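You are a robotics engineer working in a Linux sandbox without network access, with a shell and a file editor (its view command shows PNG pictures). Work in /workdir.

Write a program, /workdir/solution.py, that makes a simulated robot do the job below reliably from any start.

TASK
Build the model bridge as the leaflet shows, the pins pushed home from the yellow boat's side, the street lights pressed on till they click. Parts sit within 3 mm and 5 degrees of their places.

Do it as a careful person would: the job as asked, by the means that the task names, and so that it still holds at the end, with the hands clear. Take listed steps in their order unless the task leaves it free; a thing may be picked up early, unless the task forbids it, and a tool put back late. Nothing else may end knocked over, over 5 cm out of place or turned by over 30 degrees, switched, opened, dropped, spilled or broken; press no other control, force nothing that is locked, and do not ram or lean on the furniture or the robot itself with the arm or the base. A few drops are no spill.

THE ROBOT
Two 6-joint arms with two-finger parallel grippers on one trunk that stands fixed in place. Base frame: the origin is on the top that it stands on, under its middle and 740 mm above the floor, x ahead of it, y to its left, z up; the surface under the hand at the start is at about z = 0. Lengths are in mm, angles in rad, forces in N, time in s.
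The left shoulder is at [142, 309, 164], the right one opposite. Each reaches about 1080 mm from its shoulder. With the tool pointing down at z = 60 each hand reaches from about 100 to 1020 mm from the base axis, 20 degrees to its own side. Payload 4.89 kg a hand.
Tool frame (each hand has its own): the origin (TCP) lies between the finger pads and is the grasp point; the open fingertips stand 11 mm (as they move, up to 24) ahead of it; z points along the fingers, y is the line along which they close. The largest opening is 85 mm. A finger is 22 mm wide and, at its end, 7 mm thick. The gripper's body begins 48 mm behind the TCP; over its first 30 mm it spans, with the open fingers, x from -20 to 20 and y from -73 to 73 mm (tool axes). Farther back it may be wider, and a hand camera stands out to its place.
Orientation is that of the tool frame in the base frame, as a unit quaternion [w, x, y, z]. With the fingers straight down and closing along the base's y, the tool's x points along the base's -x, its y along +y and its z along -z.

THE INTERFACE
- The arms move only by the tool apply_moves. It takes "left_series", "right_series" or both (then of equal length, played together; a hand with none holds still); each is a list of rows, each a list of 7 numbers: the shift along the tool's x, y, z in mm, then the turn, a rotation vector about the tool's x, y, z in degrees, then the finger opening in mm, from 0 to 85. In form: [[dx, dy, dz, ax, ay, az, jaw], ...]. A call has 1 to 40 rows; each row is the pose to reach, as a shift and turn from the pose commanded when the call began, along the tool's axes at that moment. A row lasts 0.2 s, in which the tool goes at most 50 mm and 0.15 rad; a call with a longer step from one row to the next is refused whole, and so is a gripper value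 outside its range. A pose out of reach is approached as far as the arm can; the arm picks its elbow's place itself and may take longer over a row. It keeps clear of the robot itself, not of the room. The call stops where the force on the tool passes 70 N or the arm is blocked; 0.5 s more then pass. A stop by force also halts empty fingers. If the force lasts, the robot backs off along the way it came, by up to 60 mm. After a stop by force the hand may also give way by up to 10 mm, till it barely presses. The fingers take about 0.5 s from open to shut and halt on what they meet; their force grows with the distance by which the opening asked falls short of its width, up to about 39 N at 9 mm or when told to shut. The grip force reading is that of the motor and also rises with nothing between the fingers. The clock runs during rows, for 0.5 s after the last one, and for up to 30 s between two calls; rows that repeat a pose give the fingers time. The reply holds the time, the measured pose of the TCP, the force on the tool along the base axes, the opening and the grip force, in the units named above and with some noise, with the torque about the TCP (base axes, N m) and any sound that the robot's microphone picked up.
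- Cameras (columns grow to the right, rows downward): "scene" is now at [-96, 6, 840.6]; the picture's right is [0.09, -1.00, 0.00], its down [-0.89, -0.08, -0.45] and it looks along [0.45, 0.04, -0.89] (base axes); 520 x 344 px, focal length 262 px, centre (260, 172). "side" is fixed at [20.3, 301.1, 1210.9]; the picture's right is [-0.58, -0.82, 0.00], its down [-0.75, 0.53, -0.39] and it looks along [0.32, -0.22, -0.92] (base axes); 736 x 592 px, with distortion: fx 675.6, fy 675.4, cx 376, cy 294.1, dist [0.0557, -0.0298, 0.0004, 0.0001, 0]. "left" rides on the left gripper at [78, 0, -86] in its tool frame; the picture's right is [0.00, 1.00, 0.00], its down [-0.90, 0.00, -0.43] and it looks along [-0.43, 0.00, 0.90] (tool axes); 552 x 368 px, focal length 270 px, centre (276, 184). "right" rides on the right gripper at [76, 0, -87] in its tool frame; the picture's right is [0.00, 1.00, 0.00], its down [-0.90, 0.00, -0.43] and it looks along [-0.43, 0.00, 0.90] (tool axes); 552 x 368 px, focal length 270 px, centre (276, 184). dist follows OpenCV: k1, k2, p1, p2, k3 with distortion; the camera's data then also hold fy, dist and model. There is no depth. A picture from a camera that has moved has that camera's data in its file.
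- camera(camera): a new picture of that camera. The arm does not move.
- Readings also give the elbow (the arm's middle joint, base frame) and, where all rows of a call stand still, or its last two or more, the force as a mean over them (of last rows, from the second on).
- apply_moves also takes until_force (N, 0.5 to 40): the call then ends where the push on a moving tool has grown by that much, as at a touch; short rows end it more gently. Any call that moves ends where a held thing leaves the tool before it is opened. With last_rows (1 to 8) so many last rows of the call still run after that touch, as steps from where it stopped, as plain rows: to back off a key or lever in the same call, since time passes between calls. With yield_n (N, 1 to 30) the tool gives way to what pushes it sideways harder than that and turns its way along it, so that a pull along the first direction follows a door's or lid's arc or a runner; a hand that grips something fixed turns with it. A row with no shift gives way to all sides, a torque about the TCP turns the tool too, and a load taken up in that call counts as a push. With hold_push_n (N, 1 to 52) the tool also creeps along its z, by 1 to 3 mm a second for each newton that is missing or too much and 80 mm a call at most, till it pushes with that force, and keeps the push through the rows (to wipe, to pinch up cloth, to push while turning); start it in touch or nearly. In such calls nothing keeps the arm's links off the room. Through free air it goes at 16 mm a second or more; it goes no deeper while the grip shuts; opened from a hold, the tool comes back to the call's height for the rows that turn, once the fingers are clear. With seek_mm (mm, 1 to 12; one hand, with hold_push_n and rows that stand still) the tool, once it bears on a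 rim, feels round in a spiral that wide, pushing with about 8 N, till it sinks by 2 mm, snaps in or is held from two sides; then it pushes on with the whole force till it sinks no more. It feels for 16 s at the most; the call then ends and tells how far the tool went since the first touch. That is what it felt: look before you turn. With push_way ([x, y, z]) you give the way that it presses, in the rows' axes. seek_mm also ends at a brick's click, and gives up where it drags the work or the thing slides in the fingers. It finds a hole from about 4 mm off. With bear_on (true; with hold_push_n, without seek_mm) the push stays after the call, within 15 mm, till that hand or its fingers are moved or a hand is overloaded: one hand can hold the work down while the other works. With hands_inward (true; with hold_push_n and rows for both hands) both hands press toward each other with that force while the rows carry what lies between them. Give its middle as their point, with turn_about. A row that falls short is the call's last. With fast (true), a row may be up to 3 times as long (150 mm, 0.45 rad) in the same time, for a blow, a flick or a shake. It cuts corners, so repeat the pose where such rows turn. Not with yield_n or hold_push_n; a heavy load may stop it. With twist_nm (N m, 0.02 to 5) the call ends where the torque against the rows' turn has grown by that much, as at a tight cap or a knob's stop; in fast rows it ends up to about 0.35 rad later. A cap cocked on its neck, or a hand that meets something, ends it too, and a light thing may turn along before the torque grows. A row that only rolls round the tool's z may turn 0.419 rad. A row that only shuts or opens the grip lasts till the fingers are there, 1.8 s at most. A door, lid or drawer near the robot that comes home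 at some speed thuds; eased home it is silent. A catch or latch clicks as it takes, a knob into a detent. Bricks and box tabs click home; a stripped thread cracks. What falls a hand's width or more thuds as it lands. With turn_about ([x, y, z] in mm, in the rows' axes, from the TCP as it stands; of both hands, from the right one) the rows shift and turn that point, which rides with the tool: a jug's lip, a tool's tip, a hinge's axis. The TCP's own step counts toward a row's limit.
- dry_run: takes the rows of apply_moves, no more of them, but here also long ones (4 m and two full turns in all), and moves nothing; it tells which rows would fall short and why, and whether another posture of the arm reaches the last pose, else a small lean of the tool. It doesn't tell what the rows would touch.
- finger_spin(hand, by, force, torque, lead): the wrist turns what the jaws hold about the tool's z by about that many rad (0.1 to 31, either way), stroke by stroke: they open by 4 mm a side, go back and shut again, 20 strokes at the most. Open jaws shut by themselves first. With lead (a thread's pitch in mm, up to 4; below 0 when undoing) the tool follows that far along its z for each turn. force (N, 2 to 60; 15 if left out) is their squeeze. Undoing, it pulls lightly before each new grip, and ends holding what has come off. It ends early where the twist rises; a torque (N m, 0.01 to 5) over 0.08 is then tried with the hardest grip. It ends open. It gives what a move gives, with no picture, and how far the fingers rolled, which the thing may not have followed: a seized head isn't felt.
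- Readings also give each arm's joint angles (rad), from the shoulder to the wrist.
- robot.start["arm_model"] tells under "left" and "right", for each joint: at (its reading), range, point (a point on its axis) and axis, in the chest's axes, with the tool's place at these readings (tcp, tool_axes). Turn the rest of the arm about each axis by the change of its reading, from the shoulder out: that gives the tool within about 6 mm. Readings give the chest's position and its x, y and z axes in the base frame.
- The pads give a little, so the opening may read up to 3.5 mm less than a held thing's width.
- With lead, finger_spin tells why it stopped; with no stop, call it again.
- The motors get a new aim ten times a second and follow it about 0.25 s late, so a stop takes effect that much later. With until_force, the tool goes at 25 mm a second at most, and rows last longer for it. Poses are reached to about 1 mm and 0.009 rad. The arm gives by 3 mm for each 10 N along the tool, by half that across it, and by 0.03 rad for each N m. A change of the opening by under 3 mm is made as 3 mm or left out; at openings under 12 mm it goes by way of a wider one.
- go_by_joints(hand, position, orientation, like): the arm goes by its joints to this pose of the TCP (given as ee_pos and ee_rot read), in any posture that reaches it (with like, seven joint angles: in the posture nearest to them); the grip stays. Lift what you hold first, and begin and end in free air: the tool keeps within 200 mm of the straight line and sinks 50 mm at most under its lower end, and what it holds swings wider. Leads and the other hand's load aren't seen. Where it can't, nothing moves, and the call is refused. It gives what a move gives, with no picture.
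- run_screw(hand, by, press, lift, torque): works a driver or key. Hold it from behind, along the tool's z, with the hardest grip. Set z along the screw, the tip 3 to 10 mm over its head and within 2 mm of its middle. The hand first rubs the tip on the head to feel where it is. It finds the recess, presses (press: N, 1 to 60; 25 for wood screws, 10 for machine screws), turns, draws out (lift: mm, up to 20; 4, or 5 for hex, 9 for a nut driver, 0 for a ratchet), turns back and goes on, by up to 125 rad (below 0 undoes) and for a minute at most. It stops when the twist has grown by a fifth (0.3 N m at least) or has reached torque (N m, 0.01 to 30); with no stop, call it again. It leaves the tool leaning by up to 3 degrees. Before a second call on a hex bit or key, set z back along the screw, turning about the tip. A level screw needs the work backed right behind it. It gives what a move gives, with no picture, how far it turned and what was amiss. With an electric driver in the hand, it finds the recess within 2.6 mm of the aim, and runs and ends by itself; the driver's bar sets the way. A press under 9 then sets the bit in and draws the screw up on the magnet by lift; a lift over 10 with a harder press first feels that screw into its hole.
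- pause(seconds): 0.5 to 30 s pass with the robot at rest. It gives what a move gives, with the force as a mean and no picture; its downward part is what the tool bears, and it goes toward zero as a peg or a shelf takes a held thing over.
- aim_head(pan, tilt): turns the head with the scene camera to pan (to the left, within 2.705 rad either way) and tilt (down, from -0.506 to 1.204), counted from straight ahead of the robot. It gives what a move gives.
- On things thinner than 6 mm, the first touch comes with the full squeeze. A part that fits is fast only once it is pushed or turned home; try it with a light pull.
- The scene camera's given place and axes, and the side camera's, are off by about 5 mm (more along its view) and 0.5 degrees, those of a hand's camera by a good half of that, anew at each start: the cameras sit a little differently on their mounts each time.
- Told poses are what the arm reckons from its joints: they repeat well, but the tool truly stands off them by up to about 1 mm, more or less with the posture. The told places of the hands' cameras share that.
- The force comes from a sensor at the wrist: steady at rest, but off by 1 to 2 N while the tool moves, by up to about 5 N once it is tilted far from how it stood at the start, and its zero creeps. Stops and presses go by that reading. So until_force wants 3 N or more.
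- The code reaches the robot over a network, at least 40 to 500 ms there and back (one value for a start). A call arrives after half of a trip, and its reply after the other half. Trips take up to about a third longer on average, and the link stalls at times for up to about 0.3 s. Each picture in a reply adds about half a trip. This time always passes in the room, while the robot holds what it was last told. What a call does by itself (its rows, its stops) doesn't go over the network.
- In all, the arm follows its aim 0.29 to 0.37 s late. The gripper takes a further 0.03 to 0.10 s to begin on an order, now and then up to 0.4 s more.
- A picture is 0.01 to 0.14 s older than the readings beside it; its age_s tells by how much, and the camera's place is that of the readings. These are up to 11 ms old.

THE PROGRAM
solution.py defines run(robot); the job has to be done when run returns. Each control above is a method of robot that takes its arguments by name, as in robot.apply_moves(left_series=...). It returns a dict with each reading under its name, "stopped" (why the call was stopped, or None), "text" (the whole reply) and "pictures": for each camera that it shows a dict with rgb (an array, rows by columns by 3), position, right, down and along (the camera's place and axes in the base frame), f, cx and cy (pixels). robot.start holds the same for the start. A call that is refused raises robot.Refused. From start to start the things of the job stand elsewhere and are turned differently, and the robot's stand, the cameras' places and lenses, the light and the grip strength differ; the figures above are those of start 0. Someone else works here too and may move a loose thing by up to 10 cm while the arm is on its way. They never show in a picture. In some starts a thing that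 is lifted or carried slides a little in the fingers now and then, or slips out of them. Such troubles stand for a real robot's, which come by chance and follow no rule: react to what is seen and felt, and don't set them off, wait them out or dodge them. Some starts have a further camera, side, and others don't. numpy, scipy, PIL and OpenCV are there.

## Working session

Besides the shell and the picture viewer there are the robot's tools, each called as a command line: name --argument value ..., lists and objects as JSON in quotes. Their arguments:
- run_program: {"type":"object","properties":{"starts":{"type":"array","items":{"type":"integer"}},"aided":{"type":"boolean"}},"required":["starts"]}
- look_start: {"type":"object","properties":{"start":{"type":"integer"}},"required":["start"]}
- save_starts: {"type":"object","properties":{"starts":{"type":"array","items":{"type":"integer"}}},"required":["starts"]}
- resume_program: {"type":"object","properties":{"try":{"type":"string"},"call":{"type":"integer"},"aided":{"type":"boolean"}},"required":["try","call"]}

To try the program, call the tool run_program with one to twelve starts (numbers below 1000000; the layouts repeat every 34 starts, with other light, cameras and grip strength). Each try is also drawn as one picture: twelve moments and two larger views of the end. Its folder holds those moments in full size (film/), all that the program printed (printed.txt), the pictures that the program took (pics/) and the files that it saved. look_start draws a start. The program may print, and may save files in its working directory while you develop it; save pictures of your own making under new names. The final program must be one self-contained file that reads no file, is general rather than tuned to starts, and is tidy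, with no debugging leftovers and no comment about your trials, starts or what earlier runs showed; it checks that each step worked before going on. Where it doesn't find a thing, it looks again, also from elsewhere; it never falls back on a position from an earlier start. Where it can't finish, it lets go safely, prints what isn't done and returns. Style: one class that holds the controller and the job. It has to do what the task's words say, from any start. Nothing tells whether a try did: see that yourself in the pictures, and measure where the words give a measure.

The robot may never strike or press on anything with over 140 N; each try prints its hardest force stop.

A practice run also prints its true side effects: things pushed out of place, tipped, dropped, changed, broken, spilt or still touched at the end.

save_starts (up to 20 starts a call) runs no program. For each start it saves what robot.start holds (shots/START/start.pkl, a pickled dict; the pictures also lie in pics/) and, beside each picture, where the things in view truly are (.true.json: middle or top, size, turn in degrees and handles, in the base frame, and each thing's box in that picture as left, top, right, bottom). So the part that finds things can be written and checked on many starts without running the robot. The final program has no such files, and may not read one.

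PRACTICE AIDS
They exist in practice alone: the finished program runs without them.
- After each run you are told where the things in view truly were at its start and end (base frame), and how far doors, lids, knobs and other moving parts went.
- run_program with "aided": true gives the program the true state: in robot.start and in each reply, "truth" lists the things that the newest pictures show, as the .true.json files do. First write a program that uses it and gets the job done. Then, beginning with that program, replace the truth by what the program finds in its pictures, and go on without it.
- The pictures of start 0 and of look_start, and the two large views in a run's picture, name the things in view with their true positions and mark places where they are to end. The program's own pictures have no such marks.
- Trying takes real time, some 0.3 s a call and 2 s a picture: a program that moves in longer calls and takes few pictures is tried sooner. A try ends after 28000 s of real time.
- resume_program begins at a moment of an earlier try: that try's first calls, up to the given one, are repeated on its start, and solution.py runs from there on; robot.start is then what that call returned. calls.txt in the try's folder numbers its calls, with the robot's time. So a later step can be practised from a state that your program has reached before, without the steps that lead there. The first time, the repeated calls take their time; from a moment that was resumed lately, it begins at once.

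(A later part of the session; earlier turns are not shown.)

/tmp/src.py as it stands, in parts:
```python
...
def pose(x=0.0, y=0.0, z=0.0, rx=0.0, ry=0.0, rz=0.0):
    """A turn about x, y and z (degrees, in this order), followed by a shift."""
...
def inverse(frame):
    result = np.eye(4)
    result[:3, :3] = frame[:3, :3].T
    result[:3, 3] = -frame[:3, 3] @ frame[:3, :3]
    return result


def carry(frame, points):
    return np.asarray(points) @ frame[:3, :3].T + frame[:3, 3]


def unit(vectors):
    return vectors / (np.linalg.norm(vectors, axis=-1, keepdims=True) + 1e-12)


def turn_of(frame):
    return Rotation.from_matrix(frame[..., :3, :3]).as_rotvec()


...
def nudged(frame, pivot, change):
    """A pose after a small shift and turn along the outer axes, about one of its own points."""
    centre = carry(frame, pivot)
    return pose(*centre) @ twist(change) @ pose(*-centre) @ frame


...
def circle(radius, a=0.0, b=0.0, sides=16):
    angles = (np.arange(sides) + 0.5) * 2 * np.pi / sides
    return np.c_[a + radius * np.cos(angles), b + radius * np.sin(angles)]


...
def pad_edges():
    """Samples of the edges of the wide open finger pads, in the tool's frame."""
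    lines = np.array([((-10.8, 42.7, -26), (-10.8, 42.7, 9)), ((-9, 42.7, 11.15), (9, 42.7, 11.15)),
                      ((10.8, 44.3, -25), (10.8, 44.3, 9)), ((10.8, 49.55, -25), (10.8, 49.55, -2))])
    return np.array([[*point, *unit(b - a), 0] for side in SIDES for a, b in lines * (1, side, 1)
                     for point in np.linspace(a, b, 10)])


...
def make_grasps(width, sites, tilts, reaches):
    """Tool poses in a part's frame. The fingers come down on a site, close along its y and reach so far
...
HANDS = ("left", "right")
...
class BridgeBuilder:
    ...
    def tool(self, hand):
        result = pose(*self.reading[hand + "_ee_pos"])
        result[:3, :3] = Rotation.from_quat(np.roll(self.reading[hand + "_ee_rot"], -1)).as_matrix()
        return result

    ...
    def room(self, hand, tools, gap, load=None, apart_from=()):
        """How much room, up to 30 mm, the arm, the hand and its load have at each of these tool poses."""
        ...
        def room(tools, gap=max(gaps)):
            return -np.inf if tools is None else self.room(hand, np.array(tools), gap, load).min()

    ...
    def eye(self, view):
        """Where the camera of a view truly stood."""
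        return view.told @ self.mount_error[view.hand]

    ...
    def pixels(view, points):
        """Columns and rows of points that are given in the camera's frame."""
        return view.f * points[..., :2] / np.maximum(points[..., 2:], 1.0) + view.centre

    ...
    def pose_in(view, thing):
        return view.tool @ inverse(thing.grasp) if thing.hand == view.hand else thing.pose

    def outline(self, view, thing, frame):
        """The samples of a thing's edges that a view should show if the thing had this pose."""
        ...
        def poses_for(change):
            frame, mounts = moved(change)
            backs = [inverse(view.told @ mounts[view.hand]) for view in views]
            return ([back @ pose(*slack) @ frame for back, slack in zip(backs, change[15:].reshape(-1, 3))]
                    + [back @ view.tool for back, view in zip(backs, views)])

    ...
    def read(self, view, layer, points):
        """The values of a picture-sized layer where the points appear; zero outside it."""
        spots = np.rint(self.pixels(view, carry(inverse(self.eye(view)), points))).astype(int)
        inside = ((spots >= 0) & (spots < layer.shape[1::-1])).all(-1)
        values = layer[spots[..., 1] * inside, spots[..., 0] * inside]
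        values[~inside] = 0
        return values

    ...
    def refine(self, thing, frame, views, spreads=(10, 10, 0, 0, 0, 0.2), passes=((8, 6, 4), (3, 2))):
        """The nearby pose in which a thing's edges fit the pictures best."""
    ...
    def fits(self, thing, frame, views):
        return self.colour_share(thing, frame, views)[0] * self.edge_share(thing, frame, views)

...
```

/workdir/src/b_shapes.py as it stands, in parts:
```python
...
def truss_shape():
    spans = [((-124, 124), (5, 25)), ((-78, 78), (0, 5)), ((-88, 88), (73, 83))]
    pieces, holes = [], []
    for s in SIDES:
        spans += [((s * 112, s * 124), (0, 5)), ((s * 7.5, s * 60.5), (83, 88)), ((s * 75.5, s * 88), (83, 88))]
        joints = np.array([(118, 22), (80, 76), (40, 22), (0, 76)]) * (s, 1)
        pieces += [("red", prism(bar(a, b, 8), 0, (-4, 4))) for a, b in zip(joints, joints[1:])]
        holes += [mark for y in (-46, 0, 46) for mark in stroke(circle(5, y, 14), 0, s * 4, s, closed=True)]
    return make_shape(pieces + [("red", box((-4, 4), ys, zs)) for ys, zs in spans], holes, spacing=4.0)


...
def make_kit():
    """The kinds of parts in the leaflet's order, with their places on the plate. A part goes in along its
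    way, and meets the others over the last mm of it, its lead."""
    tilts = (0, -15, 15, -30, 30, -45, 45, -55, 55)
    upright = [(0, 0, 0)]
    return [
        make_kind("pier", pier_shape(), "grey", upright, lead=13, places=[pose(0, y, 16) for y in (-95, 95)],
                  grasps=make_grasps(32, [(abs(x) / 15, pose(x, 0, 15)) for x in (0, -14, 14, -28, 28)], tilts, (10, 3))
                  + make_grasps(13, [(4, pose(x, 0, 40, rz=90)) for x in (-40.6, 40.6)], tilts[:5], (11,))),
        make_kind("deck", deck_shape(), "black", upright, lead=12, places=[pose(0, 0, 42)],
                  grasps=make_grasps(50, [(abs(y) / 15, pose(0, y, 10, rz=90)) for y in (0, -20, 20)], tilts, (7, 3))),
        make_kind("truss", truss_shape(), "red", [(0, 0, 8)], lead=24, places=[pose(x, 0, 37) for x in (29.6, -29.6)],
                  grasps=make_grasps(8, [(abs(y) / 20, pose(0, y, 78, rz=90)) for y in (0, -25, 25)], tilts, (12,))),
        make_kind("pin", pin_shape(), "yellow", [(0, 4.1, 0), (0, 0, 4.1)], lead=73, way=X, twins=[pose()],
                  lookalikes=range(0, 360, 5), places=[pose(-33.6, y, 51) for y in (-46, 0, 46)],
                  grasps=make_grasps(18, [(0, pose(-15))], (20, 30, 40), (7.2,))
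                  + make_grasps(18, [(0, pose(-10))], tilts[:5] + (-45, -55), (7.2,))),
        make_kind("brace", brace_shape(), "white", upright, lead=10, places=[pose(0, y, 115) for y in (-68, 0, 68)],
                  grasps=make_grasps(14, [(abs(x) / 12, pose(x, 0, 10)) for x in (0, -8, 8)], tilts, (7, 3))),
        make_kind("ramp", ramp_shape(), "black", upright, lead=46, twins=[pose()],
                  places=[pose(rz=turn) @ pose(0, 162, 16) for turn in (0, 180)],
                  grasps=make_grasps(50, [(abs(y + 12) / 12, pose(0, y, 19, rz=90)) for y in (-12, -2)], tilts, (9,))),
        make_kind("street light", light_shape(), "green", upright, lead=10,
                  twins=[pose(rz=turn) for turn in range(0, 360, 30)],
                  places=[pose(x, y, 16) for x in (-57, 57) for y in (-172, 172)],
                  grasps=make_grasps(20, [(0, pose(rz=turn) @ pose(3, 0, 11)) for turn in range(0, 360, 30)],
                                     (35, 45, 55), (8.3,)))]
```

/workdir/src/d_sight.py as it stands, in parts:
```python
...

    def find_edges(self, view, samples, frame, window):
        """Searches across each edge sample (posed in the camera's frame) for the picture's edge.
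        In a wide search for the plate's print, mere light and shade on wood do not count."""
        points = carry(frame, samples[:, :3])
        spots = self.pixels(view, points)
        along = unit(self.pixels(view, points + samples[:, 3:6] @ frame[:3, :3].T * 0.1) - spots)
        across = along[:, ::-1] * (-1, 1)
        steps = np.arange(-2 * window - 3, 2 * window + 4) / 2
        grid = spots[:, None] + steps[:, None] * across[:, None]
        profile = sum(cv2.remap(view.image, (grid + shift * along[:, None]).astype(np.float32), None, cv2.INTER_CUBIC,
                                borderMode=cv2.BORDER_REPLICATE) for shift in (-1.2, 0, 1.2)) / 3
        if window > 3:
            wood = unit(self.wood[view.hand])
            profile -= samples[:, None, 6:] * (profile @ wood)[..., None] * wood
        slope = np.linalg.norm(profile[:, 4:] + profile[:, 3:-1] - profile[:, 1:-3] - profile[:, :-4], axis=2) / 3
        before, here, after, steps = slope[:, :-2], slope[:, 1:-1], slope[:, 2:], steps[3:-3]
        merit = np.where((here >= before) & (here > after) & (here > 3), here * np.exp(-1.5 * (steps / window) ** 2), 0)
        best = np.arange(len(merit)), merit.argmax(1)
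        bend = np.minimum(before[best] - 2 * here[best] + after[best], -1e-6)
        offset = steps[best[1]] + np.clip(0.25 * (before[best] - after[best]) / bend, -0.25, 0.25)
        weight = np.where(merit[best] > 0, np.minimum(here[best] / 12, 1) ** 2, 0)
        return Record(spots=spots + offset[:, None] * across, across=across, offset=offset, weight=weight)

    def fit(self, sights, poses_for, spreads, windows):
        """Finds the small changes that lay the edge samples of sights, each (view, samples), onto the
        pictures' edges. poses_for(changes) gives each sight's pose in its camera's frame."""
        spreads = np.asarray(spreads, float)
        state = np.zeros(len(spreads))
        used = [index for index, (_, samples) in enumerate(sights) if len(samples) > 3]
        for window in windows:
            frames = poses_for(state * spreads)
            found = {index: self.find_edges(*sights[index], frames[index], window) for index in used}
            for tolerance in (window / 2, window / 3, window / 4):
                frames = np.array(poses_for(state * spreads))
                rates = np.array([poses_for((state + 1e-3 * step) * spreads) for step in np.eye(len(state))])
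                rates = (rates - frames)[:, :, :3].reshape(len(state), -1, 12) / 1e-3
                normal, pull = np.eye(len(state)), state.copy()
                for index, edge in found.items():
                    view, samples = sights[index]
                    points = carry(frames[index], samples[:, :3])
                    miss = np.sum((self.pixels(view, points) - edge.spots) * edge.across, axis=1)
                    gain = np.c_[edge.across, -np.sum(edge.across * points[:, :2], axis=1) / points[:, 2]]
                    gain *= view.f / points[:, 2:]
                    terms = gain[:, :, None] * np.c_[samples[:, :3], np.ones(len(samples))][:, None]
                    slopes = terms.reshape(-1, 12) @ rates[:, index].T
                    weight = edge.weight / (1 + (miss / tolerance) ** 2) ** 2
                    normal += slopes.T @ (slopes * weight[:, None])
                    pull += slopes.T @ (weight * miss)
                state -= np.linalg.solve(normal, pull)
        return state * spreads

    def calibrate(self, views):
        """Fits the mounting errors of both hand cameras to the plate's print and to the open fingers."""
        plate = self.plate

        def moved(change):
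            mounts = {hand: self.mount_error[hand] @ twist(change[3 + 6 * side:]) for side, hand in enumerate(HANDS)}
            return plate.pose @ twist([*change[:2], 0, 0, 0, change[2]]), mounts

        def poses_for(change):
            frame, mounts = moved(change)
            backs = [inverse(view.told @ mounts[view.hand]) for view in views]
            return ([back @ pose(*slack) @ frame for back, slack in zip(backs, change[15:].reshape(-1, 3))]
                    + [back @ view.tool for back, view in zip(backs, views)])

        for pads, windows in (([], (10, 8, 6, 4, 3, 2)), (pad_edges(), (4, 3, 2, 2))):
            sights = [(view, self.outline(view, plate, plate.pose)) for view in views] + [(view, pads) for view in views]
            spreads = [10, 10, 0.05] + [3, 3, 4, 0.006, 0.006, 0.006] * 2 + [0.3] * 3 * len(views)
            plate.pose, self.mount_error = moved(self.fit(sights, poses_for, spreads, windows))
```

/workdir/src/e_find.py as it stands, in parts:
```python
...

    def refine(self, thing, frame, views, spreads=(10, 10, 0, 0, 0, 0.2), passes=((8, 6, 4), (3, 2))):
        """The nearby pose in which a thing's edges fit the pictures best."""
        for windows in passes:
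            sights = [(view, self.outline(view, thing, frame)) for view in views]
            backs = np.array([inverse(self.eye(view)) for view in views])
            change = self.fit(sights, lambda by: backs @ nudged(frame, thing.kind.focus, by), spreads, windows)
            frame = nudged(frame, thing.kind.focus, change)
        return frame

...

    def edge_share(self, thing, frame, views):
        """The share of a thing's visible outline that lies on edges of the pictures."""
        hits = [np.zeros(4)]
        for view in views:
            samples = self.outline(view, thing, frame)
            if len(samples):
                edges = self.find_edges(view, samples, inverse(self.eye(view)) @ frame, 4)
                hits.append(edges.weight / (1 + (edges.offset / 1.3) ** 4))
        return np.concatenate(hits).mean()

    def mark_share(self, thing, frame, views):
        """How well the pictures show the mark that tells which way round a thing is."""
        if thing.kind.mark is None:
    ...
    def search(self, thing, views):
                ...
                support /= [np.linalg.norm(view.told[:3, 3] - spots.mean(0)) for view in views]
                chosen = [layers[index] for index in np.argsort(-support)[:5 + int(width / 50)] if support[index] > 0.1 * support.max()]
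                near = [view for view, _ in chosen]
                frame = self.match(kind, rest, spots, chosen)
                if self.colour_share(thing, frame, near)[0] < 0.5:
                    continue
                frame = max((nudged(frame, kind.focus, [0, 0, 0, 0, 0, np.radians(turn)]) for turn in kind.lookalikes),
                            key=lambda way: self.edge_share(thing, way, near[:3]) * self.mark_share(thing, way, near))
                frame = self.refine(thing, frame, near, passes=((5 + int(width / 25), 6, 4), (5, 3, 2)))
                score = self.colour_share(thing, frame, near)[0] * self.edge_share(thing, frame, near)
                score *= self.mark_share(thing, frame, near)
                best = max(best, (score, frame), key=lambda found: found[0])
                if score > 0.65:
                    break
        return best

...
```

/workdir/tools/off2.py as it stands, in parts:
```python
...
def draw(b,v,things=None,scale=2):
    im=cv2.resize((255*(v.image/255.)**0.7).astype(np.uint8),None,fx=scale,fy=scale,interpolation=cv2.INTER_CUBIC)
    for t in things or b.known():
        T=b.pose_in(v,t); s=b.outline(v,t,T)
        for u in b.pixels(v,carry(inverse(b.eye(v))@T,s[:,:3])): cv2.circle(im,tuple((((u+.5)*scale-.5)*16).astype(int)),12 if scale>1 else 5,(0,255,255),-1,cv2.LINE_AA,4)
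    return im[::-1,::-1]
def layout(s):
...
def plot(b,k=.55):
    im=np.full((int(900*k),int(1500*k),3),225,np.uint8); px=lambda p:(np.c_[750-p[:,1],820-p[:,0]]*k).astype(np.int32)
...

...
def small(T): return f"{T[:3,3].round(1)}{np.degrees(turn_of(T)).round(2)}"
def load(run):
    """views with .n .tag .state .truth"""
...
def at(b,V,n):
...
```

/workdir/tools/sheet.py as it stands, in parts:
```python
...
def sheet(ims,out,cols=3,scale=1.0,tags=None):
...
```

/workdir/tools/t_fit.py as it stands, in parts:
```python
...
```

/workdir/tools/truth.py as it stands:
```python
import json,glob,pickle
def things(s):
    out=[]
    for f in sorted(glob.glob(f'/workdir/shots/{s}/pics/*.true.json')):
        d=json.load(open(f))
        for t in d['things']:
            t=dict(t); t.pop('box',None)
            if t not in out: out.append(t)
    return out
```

View /workdir/v/a.png

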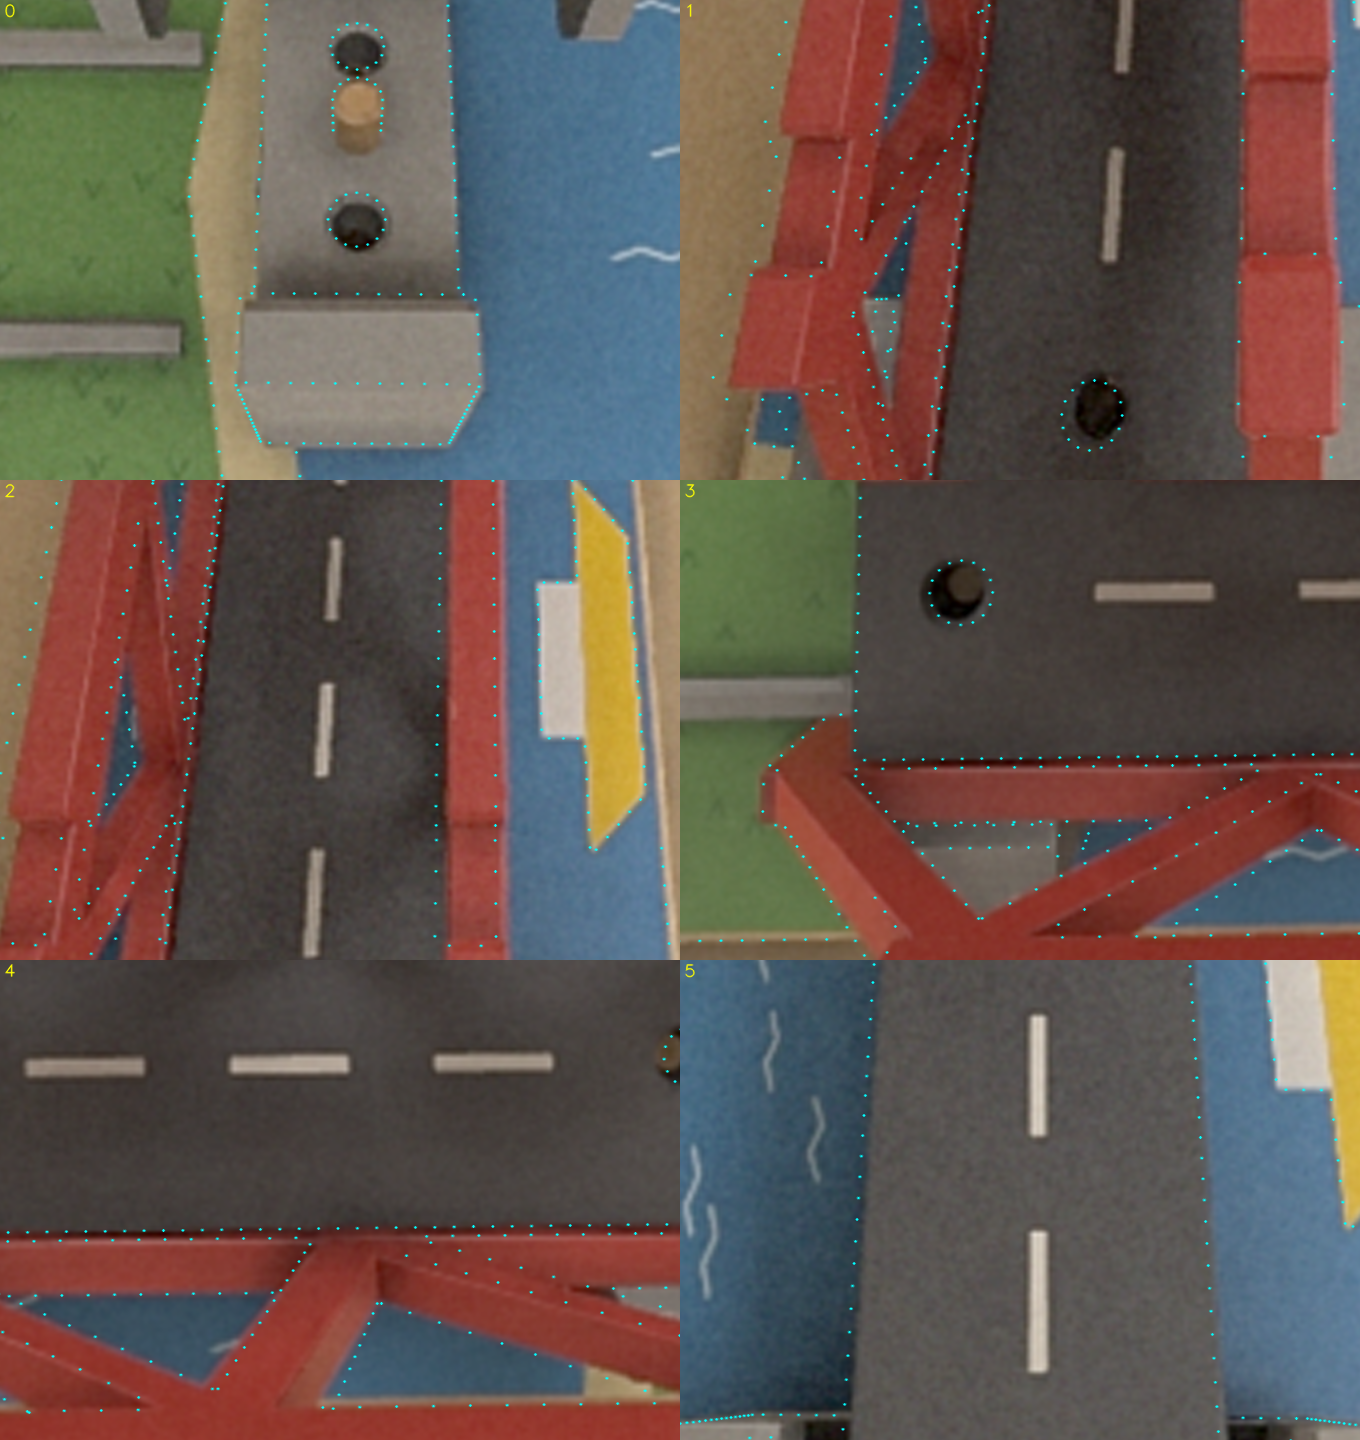

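```bash
cd /workdir; python - <<'EOF'
exec(open('tools/off2.py').read())
SC=pickle.load(open('scenery.pkl','rb'))
print([(s,*SC[s][0][:2,3].round().astype(int).tolist(),int(np.degrees(turn_of(SC[s][0]))[2].round())) for s in range(34)])
ims=[]
for s in (17,27,1,8):
    b=layout(s); ims.append(plot(b))
    for k in b.kit[:3]:
        for p,pl in zip([x for x in b.parts if x.kind is k],k.places): p.place=pl; p.pose=b.plate.pose@pl
    k=b.kit[3]; pin=[x for x in b.parts if x.kind is k][0]
    for pl in k.places:
        print(s,pl[1,3],[[b.room(h,np.array([b.plate.pose@pose(-d)@pl@g.frame for d in (0,40,60,78,93)]),18,apart_from=[pin]).round().tolist() for g in k.grasps[:1]] for h in HANDS])
sheet(ims,'v/a.png',2,.8)
EOF
```

```text
[(0, 311, 14, 0), (1, 312, 112, 0), (2, 309, -29, 0), (3, 314, 121, 0), (4, 313, 116, 0), (5, 313, -27, 0), (6, 318, 120, 0), (7, 313, 116, 0), (8, 319, 113, 0), (9, 314, 15, 0), (10, 314, 13, 0), (11, 311, 116, 0), (12, 315, 72, 0), (13, 325, -87, 0), (14, 314, 17, 0), (15, 314, 22, 0), (16, 313, -31, 0), (17, 261, -38, 0), (18, 312, 119, 0), (19, 311, 112, 0), (20, 315, -83, 0), (21, 314, 119, 0), (22, 320, -82, 0), (23, 314, 111, 0), (24, 317, 111, 0), (25, 310, 109, 0), (26, 317, 115, 0), (27, 270, 17, 0), (28, 312, 117, 0), (29, 319, 18, 0), (30, 315, 57, 0), (31, 319, -84, 0), (32, 321, 15, 0), (33, 315, 13, 0)]
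17 -46.0 [[[3.0, 19.0, 12.0, 6.0, 3.0]], [[3.0, 19.0, 12.0, 6.0, 3.0]]]
17 0.0 [[[3.0, -13.0, -24.0, -29.0, -35.0]], [[3.0, -13.0, -24.0, -29.0, -35.0]]]
17 46.0 [[[3.0, -23.0, -40.0, -48.0, -45.0]], [[3.0, -23.0, -40.0, -48.0, -45.0]]]
27 -46.0 [[[3.0, -11.0, -25.0, -35.0, -37.0]], [[3.0, -11.0, -25.0, -35.0, -37.0]]]
27 0.0 [[[3.0, -15.0, -32.0, -42.0, -43.0]], [[3.0, -15.0, -32.0, -42.0, -43.0]]]
27 46.0 [[[3.0, 1.0, -9.0, -15.0, -15.0]], [[3.0, 1.0, -9.0, -15.0, -15.0]]]
1 -46.0 [[[3.0, 28.0, 17.0, 5.0, -3.0]], [[3.0, 28.0, 17.0, 5.0, -3.0]]]
1 0.0 [[[3.0, 28.0, 30.0, 30.0, 30.0]], [[3.0, 28.0, 30.0, 30.0, 30.0]]]
1 46.0 [[[3.0, 27.0, 24.0, 22.0, 21.0]], [[3.0, 28.0, 30.0, 30.0, 30.0]]]
8 -46.0 [[[3.0, 28.0, 22.0, 10.0, 1.0]], [[3.0, 28.0, 22.0, 10.0, 1.0]]]
8 0.0 [[[3.0, 28.0, 30.0, 30.0, 30.0]], [[3.0, 28.0, 30.0, 30.0, 30.0]]]
8 46.0 [[[3.0, 28.0, 24.0, 22.0, 21.0]], [[3.0, 28.0, 30.0, 30.0, 30.0]]]
```

View /workdir/v/a.png

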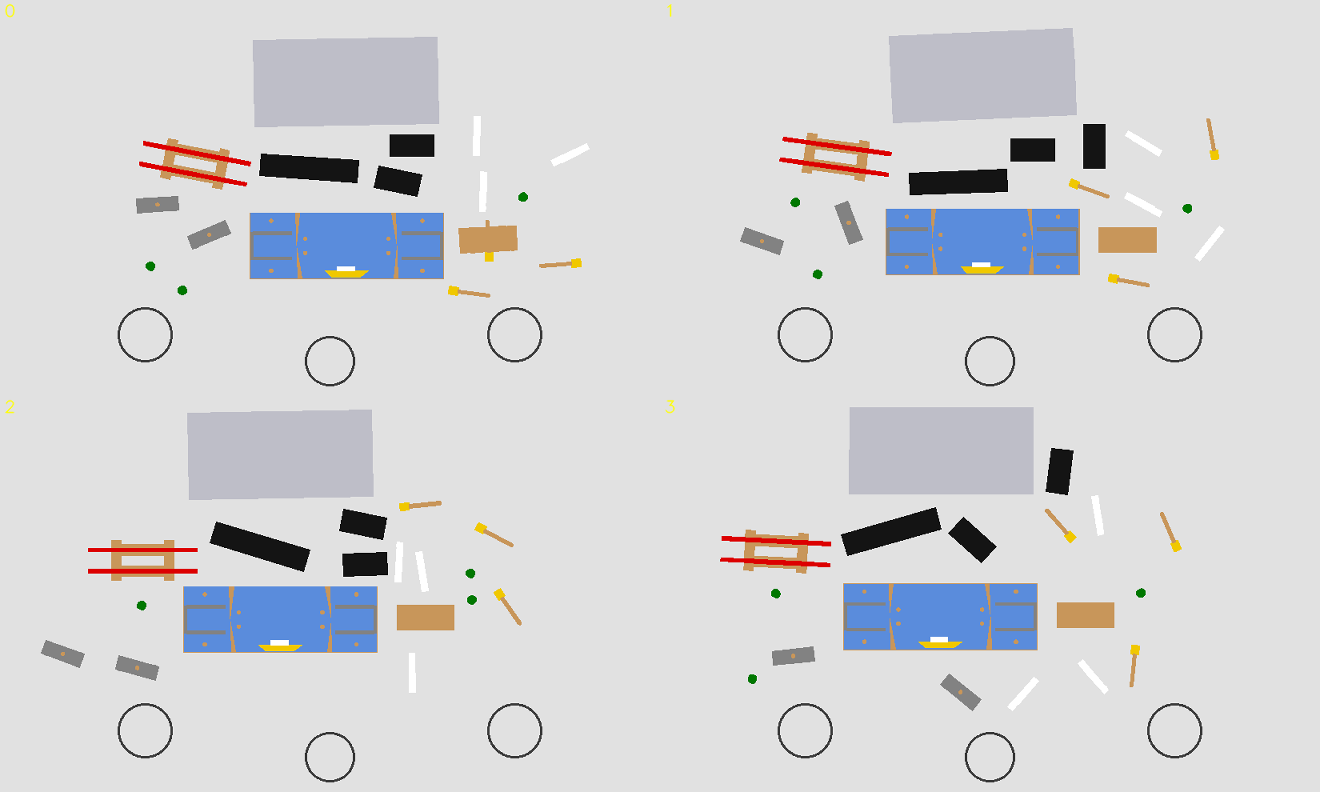

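```bash
cd /workdir; python - <<'EOF'
exec(open('tools/off2.py').read())
for s in (17,27):
    b=layout(s)
    for k in b.kit[:3]:
        for p,pl in zip([x for x in b.parts if x.kind is k],k.places): p.place=pl; p.pose=b.plate.pose@pl
    k=b.kit[3]; pin=[x for x in b.parts if x.kind is k][0]
    for pl in k.places:
        print(s,pl[1,3],[b.room('left',np.array([b.plate.pose@pose(-d)@pl@g.frame for d in (0,10,20,40,60,78,93)]),18,apart_from=[pin]).round().astype(int).tolist() for g in make_grasps(18,[(0,pose(-15))],(20,14,0),(7.2,))[1::2]])
im=cv2.imread('shots/17/pics/000_scene.png')[...,::-1]; F=glob.glob('shots/17/pics/*side.png')+glob.glob('shots/27/pics/*side.png'); print(F, glob.glob('runs/010_start27/pics/*.png'))
sheet([im]+[cv2.imread(f)[...,::-1] for f in F],'v/a.png',3,.9)
EOF
```

```text
17 -46.0 [[3, 10, 15, 28, 29, 20, 14], [3, 10, 15, 28, 30, 28, 21], [-4, 6, 14, 23, 23, 23, 23]]
17 0.0 [[3, 13, 23, 23, 7, -7, -17], [3, 13, 23, 28, 18, 4, -7], [-4, 6, 16, 23, 23, 23, 19]]
17 46.0 [[3, 10, 15, 24, 8, -6, -16], [3, 10, 15, 28, 19, 5, -5], [-4, 6, 14, 23, 23, 23, 20]]
27 -46.0 [[3, 10, 15, 28, 13, -2, -14], [3, 10, 15, 28, 25, 9, -3], [-4, 6, 14, 23, 23, 23, 23]]
27 0.0 [[3, 13, 23, 28, 17, 4, -6], [3, 13, 23, 28, 30, 16, 5], [-4, 6, 16, 23, 23, 23, 23]]
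27 46.0 [[3, 10, 15, 28, 30, 21, 12], [3, 10, 15, 28, 30, 30, 22], [-4, 6, 14, 23, 23, 23, 23]]
['shots/17/pics/000_side.png', 'shots/27/pics/000_side.png'] ['runs/010_start27/pics/000_scene.png', 'runs/010_start27/pics/006_scene.png', 'runs/010_start27/pics/000_left.png', 'runs/010_start27/pics/002_scene.png', 'runs/010_start27/pics/000_right.png', 'runs/010_start27/pics/008_scene.png', 'runs/010_start27/pics/004_scene.png', 'runs/010_start27/pics/000_side.png']
```

View /workdir/v/a.png

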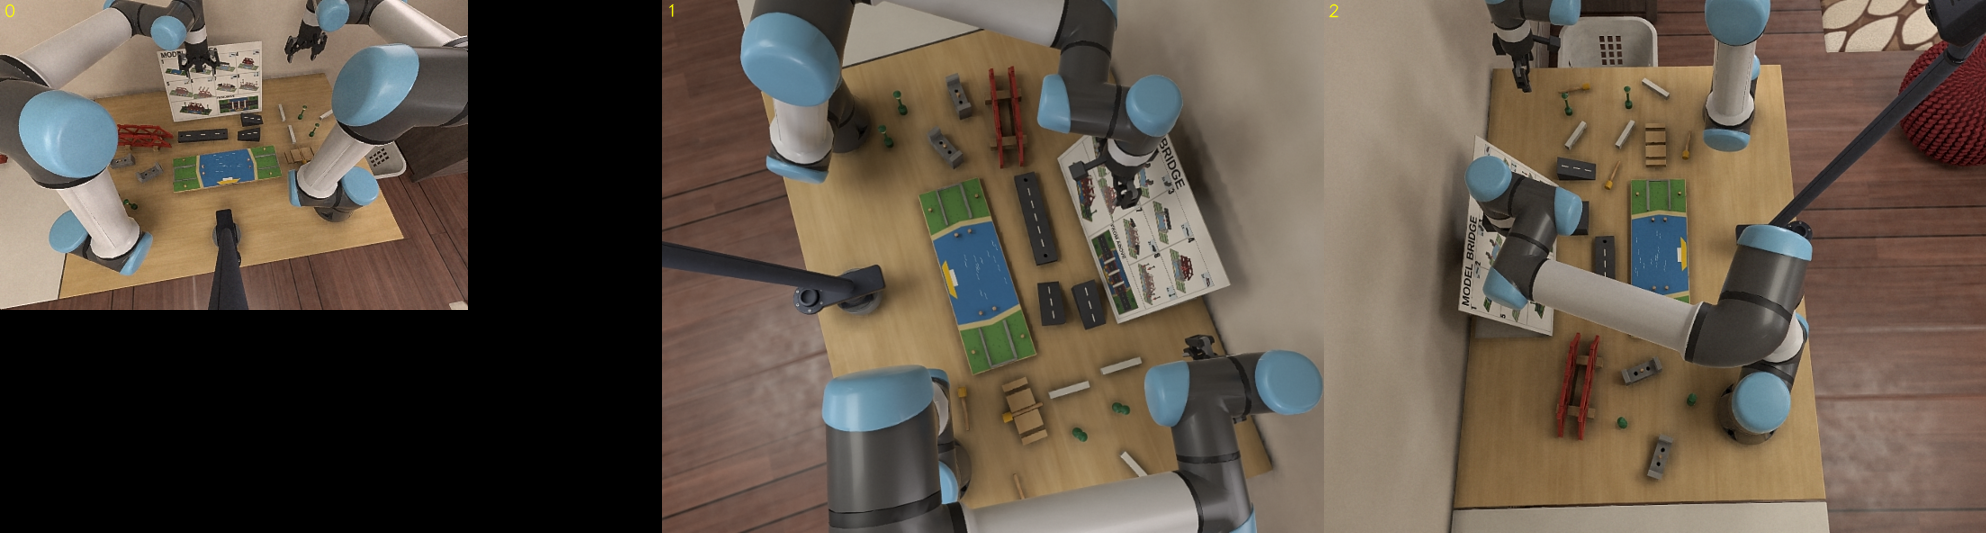

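```bash
cd /workdir; python - <<'EOF'
exec(open('tools/off2.py').read())
b=layout(8)
for k in b.kit[:5]:
    for p,pl in zip([x for x in b.parts if x.kind is k],k.places): p.place=pl; p.pose=b.plate.pose@pl
k=b.kit[5]; r=max([x for x in b.parts if x.kind is k],key=lambda p:p.pose[0,3]); print(small(inverse(b.leaflet.pose)@r.pose),b.table)
for g in k.grasps[:18]:
    T=np.array([r.pose@g.frame@pose(z=-d) for d in (0,45,75)]+[pose(z=40)@r.pose@g.frame])
    print(T[0][:3,2],T[0][:3,0],[b.room('right',T,59,apart_from=[r]+x).round().tolist() for x in ([],[b.leaflet])])
F=glob.glob('shots/8/pics/*side.png')+glob.glob('shots/8/pics/*scene.png')+glob.glob('shots/8/pics/*right.png')
sheet([cv2.imread(f)[...,::-1] for f in F],'v/a.png',3,.9)
EOF
```

```text
[  51.9 -268.1    0. ][ 0.    0.   83.04] ((-40, np.float64(790.5158021205807)), (np.float64(-486.87848923721447), np.float64(713.1215107627855)))
[-0.  0. -1.] [ 0.99 -0.12 -0.  ] [[-1.0, -1.0, -1.0, -2.0], [-1.0, -1.0, -1.0, -1.0]]
[-0.  0. -1.] [-0.99  0.12  0.  ] [[-2.0, -1.0, 1.0, -1.0], [30.0, 30.0, 30.0, 30.0]]
[ 0.26 -0.03 -0.97] [ 0.96 -0.12  0.26] [[-1.0, 1.0, 15.0, -1.0], [27.0, 30.0, 30.0, 27.0]]
[ 0.26 -0.03 -0.97] [-0.96  0.12 -0.26] [[-1.0, 1.0, 15.0, -1.0], [30.0, 30.0, 30.0, 30.0]]
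[-0.26  0.03 -0.97] [ 0.96 -0.12 -0.26] [[-32.0, -43.0, -51.0, -32.0], [-32.0, -43.0, -51.0, -32.0]]
[-0.26  0.03 -0.97] [-0.96  0.12  0.26] [[-6.0, -18.0, -26.0, -6.0], [-6.0, -18.0, -26.0, -6.0]]
[ 0.5  -0.06 -0.87] [ 0.86 -0.11  0.5 ] [[-2.0, 13.0, 14.0, 0.0], [30.0, 30.0, 30.0, 30.0]]
[ 0.5  -0.06 -0.87] [-0.86  0.11 -0.5 ] [[-2.0, 13.0, 14.0, 0.0], [30.0, 30.0, 30.0, 30.0]]
[-0.5   0.06 -0.87] [ 0.86 -0.11 -0.5 ] [[-74.0, -96.0, -111.0, -74.0], [-74.0, -96.0, -111.0, -74.0]]
[-0.5   0.06 -0.87] [-0.86  0.11  0.5 ] [[-74.0, -96.0, -111.0, -74.0], [-74.0, -96.0, -111.0, -74.0]]
[ 0.7  -0.09 -0.71] [ 0.7  -0.09  0.71] [[-2.0, 12.0, 19.0, 6.0], [30.0, 30.0, 30.0, 30.0]]
[ 0.7  -0.09 -0.71] [-0.7   0.09 -0.71] [[-2.0, 12.0, 19.0, 6.0], [30.0, 30.0, 30.0, 30.0]]
[-0.7   0.09 -0.71] [ 0.7  -0.09 -0.71] [[-inf, -inf, -inf, -inf], [-inf, -inf, -inf, -inf]]
[-0.7   0.09 -0.71] [-0.7   0.09  0.71] [[-133.0, -164.0, -185.0, -133.0], [-133.0, -164.0, -185.0, -133.0]]
[ 0.81 -0.1  -0.57] [ 0.57 -0.07  0.82] [[-1.0, 11.0, 16.0, 10.0], [17.0, 14.0, 16.0, 30.0]]
[ 0.81 -0.1  -0.57] [-0.57  0.07 -0.82] [[-46.0, 11.0, 16.0, 10.0], [-46.0, 14.0, 16.0, 30.0]]
[-0.81  0.1  -0.57] [ 0.57 -0.07 -0.82] [[-inf, -inf, -inf, -inf], [-inf, -inf, -inf, -inf]]
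[-0.81  0.1  -0.57] [-0.57  0.07  0.82] [[-inf, -inf, -inf, -inf], [-inf, -inf, -inf, -inf]]
```

View /workdir/v/a.png

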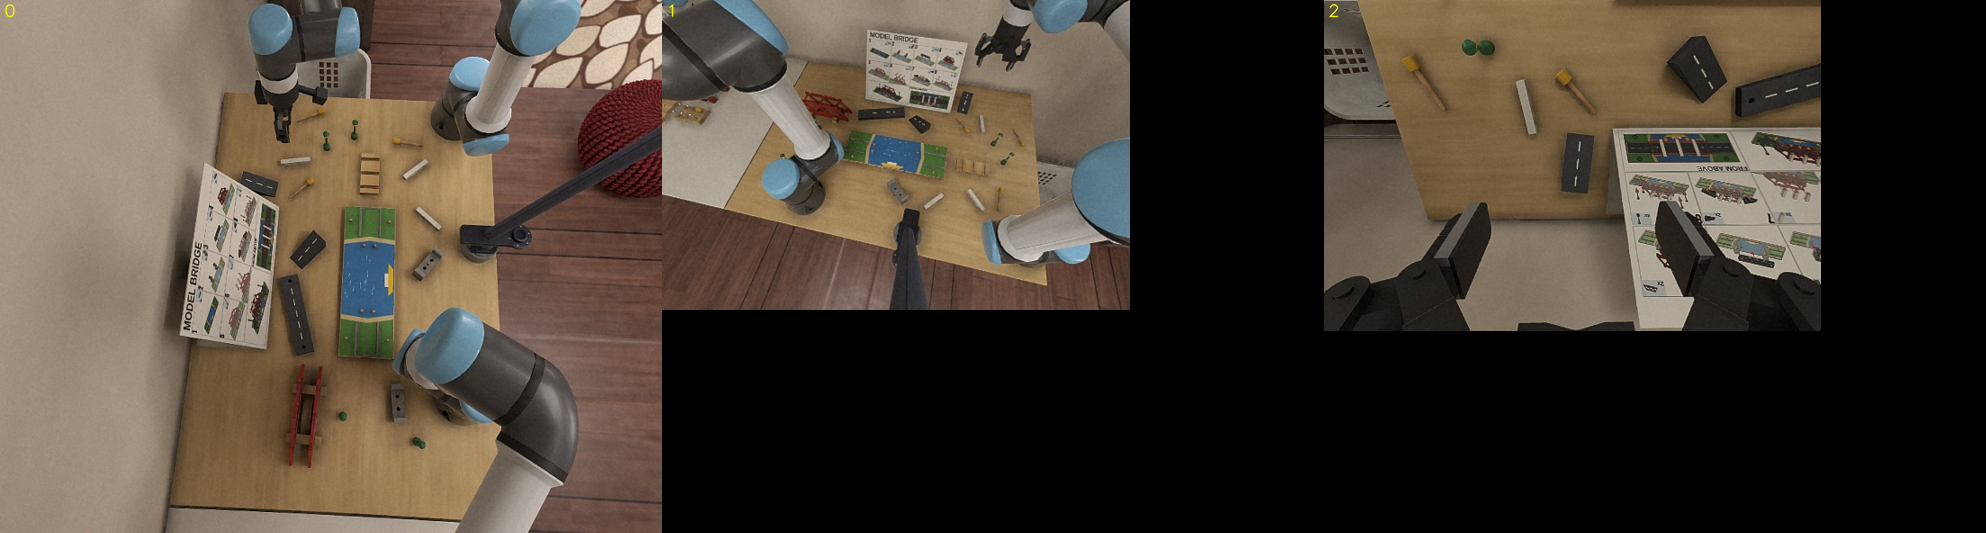

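```bash
cd /workdir; cat >> tools/off2.py <<'EOF'
def crop(b,v,t,scale=4,w=110,h=150,frame=None):
    if frame is not None: t.hand=None; t.pose=frame
    im=draw(b,v,[t],scale); u=b.pixels(v,carry(inverse(b.eye(v))@b.pose_in(v,t),t.shape.middle)); H,W=v.image.shape[:2]
    x=int(np.clip(W-u[0]-w/2,0,W-w)); y=int(np.clip(H-u[1]-h/2,0,H-h)); return im[scale*y:scale*(y+h),scale*x:scale*(x+w)]
EOF
python - <<'EOF'
exec(open('tools/off2.py').read())
b,V=load('runs/011_start0'); ims=[]
W=[v for v in V if 328<v.n<=341]; print([(v.n,v.tag) for v in W])
for v in W:
    at(b,V,v.n); t=min([p for p in b.parts if p.kind.name=='brace'],key=lambda p:np.linalg.norm(p.pose[:2,3]-(417,-299))); print(t.pose[:3,3]); ims.append(crop(b,v,t,3,90,290))
sheet(ims,'v/a.png',3,1)
EOF
```

```text
[(331, 'pick'), (333, 'pick'), (341, 'seat')]
[ 417.  -299.4    0. ]
[ 416.66 -301.58    0.  ]
[ 416.69 -302.29    0.  ]
```

View /workdir/v/a.png

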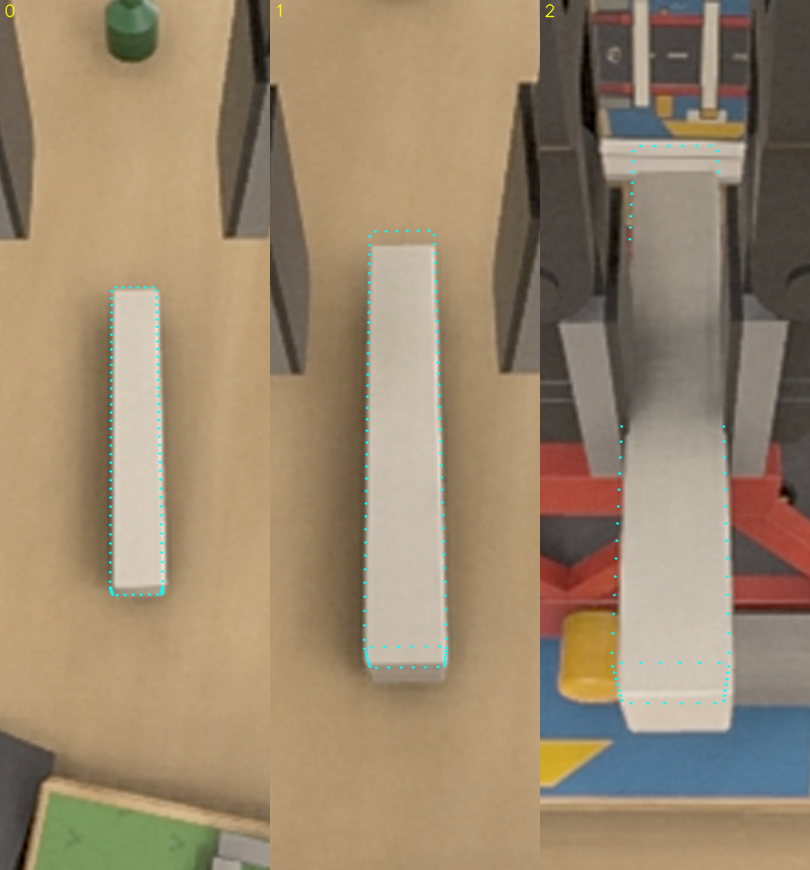

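```bash
cd /workdir; python - <<'EOF'
import sys; sys.path.insert(0,'tools'); from ed import *
put('''
    def find_edges(self, view, samples, frame, window):
        """Searches across each edge sample (posed in the camera's frame) for the picture's edges.
        In a wide search for the plate's print, mere light and shade on wood do not count."""
        points = carry(frame, samples[:, :3])
        spots = self.pixels(view, points)
        along = self.pixels(view, points + samples[:, 3:6] @ frame[:3, :3].T * points[:, 2:] / view.f) - spots
        length, along = np.minimum(np.linalg.norm(along, axis=1), 1), unit(along)
        across = along[:, ::-1] * (-1, 1)
        steps = np.arange(-2 * window - 3, 2 * window + 4) / 2
        grid = spots[:, None] + steps[:, None] * across[:, None]
        profile = sum(cv2.remap(view.image, (grid + shift * along[:, None]).astype(np.float32), None, cv2.INTER_CUBIC,
                                borderMode=cv2.BORDER_REPLICATE) for shift in (-1.2, 0, 1.2)) / 3
        if window > 4:
            wood = unit(self.wood[view.hand])
            profile -= samples[:, None, 6:] * (profile @ wood)[..., None] * wood
        slope = np.linalg.norm(profile[:, 4:] + profile[:, 3:-1] - profile[:, 1:-3] - profile[:, :-4], axis=2) / 3
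        before, here, after, steps = slope[:, :-2], slope[:, 1:-1], slope[:, 2:], steps[3:-3]
        peaks = np.where((here >= before) & (here > after) & (here > 3), here ** 2 / (here ** 2 + 64), 0)
        best = np.arange(len(peaks)), (peaks * np.exp(-1.5 * (steps / window) ** 2)).argmax(1)
        bend = np.minimum(before[best] - 2 * here[best] + after[best], -1e-6)
        offset = steps[best[1]] + np.clip(0.25 * (before[best] - after[best]) / bend, -0.25, 0.25)
        gain = np.c_[across, -np.sum(across * points[:, :2], axis=1) / points[:, 2]] * view.f / points[:, 2:]
        levers = gain[:, :, None] * np.c_[samples[:, :3], np.ones(len(samples))][:, None]
        return Record(peaks=peaks, offset=offset, strength=peaks[best], length=length, levers=levers.reshape(-1, 12))

    def best_overlay(self, slopes, peaks, state):
        """The step of a fit that puts the most samples on edges. Slopes are in pixels for each unit of it."""
        window, rows = peaks.shape[1] // 4, np.arange(len(peaks))
        guesses = np.zeros((1, len(state)))
        for width in np.geomspace(window / 2.5, 0.3, 8):
            spread = np.linalg.cholesky(np.linalg.inv(np.eye(len(state)) + slopes.T @ slopes / (len(rows) * width ** 2)))
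            guesses = np.vstack([guesses, np.resize(guesses, (300, len(state)))
                                 + self.chance.normal(size=(300, len(state))) @ spread.T])
            blur = 1.6 + 0.7 * width
            padded = np.pad(peaks, ((0, 0), (int(2 * blur) + 1,) * 2))
            merit = np.max([np.roll(padded, step, axis=1) * np.exp(-0.5 * (step / blur) ** 2)
                            for step in range(-int(2 * blur), int(2 * blur) + 1)], axis=0)
            columns = np.clip(2 * guesses @ slopes.T + merit.shape[1] / 2, 0, merit.shape[1] - 1).astype(int)
            guesses = guesses[np.argsort(0.3 * np.sum((state + guesses) ** 2, axis=1) - merit[rows, columns].sum(1))[:10]]
        return guesses[0]
''')
put('''
    def fit(self, sights, poses_for, spreads, windows):
        """Finds the small changes that lay the edge samples of sights, each (view, samples), onto the
        pictures' edges. poses_for(changes) gives each sight's pose in its camera's frame."""
        spreads = np.asarray(spreads, float)
        state = np.zeros(len(spreads))
        used = [index for index, (_, samples) in enumerate(sights) if len(samples) > 3]
        for window in windows if used else ():
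            frames = np.array(poses_for(state * spreads))
            rates = np.array([poses_for((state + 1e-3 * step) * spreads) for step in np.eye(len(state))])
            rates = (rates - frames)[:, :, :3].reshape(len(state), -1, 12) / 1e-3
            found = [self.find_edges(*sights[index], frames[index], window) for index in used]
            slopes = np.vstack([edges.levers @ rates[:, index].T for index, edges in zip(used, found)])
            if window > 4 and len(state) <= 6:
                few = slice(None, None, 1 + len(slopes) // 500)
                peaks = np.vstack([edges.peaks * edges.length[:, None] for edges in found])
                state += self.best_overlay(slopes[few], peaks[few].astype(np.float32), state)
                continue
            offsets, weights = np.hstack([(edges.offset, edges.strength * edges.length) for edges in found])
            step = np.zeros(len(state))
            for tolerance in (window / 2, window / 3, window / 4):
                pulls = slopes.T * weights / (1 + ((slopes @ step - offsets) / tolerance) ** 2) ** 2
                step = np.linalg.solve(np.eye(len(state)) + pulls @ slopes, pulls @ offsets - state)
            state += step
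        return state * spreads
''')
put('''
    def edge_share(self, thing, frame, views):
        """The share of a thing's visible outline that lies on edges of the pictures."""
        hits, total = 0.0, 3.0
        for view in views:
            samples = self.outline(view, thing, frame)
            if len(samples):
                edges = self.find_edges(view, samples, inverse(self.eye(view)) @ frame, 4)
                hits += edges.length @ (edges.strength / (1 + (edges.offset / 1.3) ** 4))
                total += edges.length.sum()
        return hits / total
''')
ed("passes=((8, 6, 4), (3, 2))):","passes=((12, 3), (5, 3, 2))):")
ed("passes=((5 + int(width / 25), 6, 4), (5, 3, 2)))","passes=((8 + int(width / 25), 3), (5, 3, 2)))")
ed("(([], (10, 8, 6, 4, 3, 2)), (pad_edges(), (4, 3, 2, 2)))","(([], (12, 10, 8, 6, 5, 3, 2)), (pad_edges(), (4, 3, 2, 2)))")
ed("spans = [((-124, 124), (5, 25)), ((-78, 78), (0, 5)), ((-88, 88), (73, 83))]","spans = [((-124, 124), (6, 26)), ((-78, 78), (0, 6)), ((-88, 88), (73, 83))]")
ed("((s * 112, s * 124), (0, 5))","((s * 112, s * 124), (0, 6))")
ed("circle(5, y, 14)","circle(5, y, 15)")
ed("pose(x, 0, 37)","pose(x, 0, 36)")
EOF
cat > tools/t_pick.py <<'EOF'
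exec(open('tools/t_fit.py').read().split('for v in V[16:]')[0])
rng=np.random.default_rng(1)
for v in V[16:]:
    if v.tag!='pick': continue
    at(b,V,v.n); b.mount_error=ME; tip=v.tool[:3,3]+v.tool[:3,2]*45
    p=min([q for q in b.parts if q.place is None],key=lambda q:np.linalg.norm(q.pose[:2,3]-tip[:2])); E=[]; t0=time.time()
    t=min(v.truth,key=lambda t:np.linalg.norm(t['centre']-carry(p.pose,p.shape.middle)))
    for k in range(8):
        F=b.refine(p,nudged(p.pose,p.kind.focus,rng.normal(size=6)*[3,3,0,0,0,.03]),[v]); E.append((t['centre']-carry(F,p.shape.middle))[:2])
    E=np.array(E); print(v.n,p.kind.name,np.median(E,0),np.linalg.norm(E-np.median(E,0),axis=1).max().round(1),round(b.fits(p,F,[v]),2),round((time.time()-t0)/8,2),end=' | ')
EOF
python tools/t_pick.py runs/011_start0
```

```text
['[ 1.9  4.3 -5.5][ 0.48  0.23 -0.06]', '[-1.3  0.9  2.5][-0.2   0.02  0.3 ]'] 0.6548421382904053
53 pier [0.21 0.23] 0.0 0.73 0.04 | 55 pier [0.31 0.2 ] 0.1 0.71 0.03 | 81 pier [0.82 0.41] 0.0 0.73 0.03 | 83 pier [0.75 0.23] 0.0 0.72 0.03 | 106 deck [ 0.26 -0.18] 0.0 0.86 0.03 | 108 deck [-0.14 -0.62] 0.0 0.78 0.03 | 133 truss [0.59 1.09] 12.7 0.81 0.03 | 135 truss [0.76 1.12] 0.0 0.8 0.03 | 155 truss [0.98 1.11] 0.1 0.8 0.02 | 157 truss [1.04 0.03] 0.1 0.84 0.03 | 190 pin [0.32 0.96] 0.0 0.74 0.03 | 192 pin [0.31 0.64] 4.2 0.35 0.02 | 217 pin [-0.37  0.68] 0.0 0.84 0.02 | 219 pin [-0.09  0.86] 0.0 0.8 0.03 | 285 pin [-0.22  0.47] 0.8 0.66 0.02 | 287 pin [-0.25  0.77] 0.0 0.82 0.02 | 317 brace [0.18 3.19] 2.5 0.86 0.03 | 319 brace [-77.42  39.06] 15.6 0.0 0.02 | 331 brace [0.6  0.34] 0.0 0.94 0.02 | 333 brace [0.52 0.27] 0.0 0.94 0.02 | 371 brace [ 0.43 -0.21] 0.0 0.95 0.02 | 373 brace [ 0.45 -0.34] 0.0 0.95 0.02 | 409 brace [0.19 0.31] 0.0 0.95 0.02 | 411 brace [0.27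 0.62] 0.0 0.95 0.02 | 447 ramp [1.06 0.28] 0.0 0.81 0.02 | 449 ramp [0.83 0.26] 0.0 0.8 0.02 | 
```

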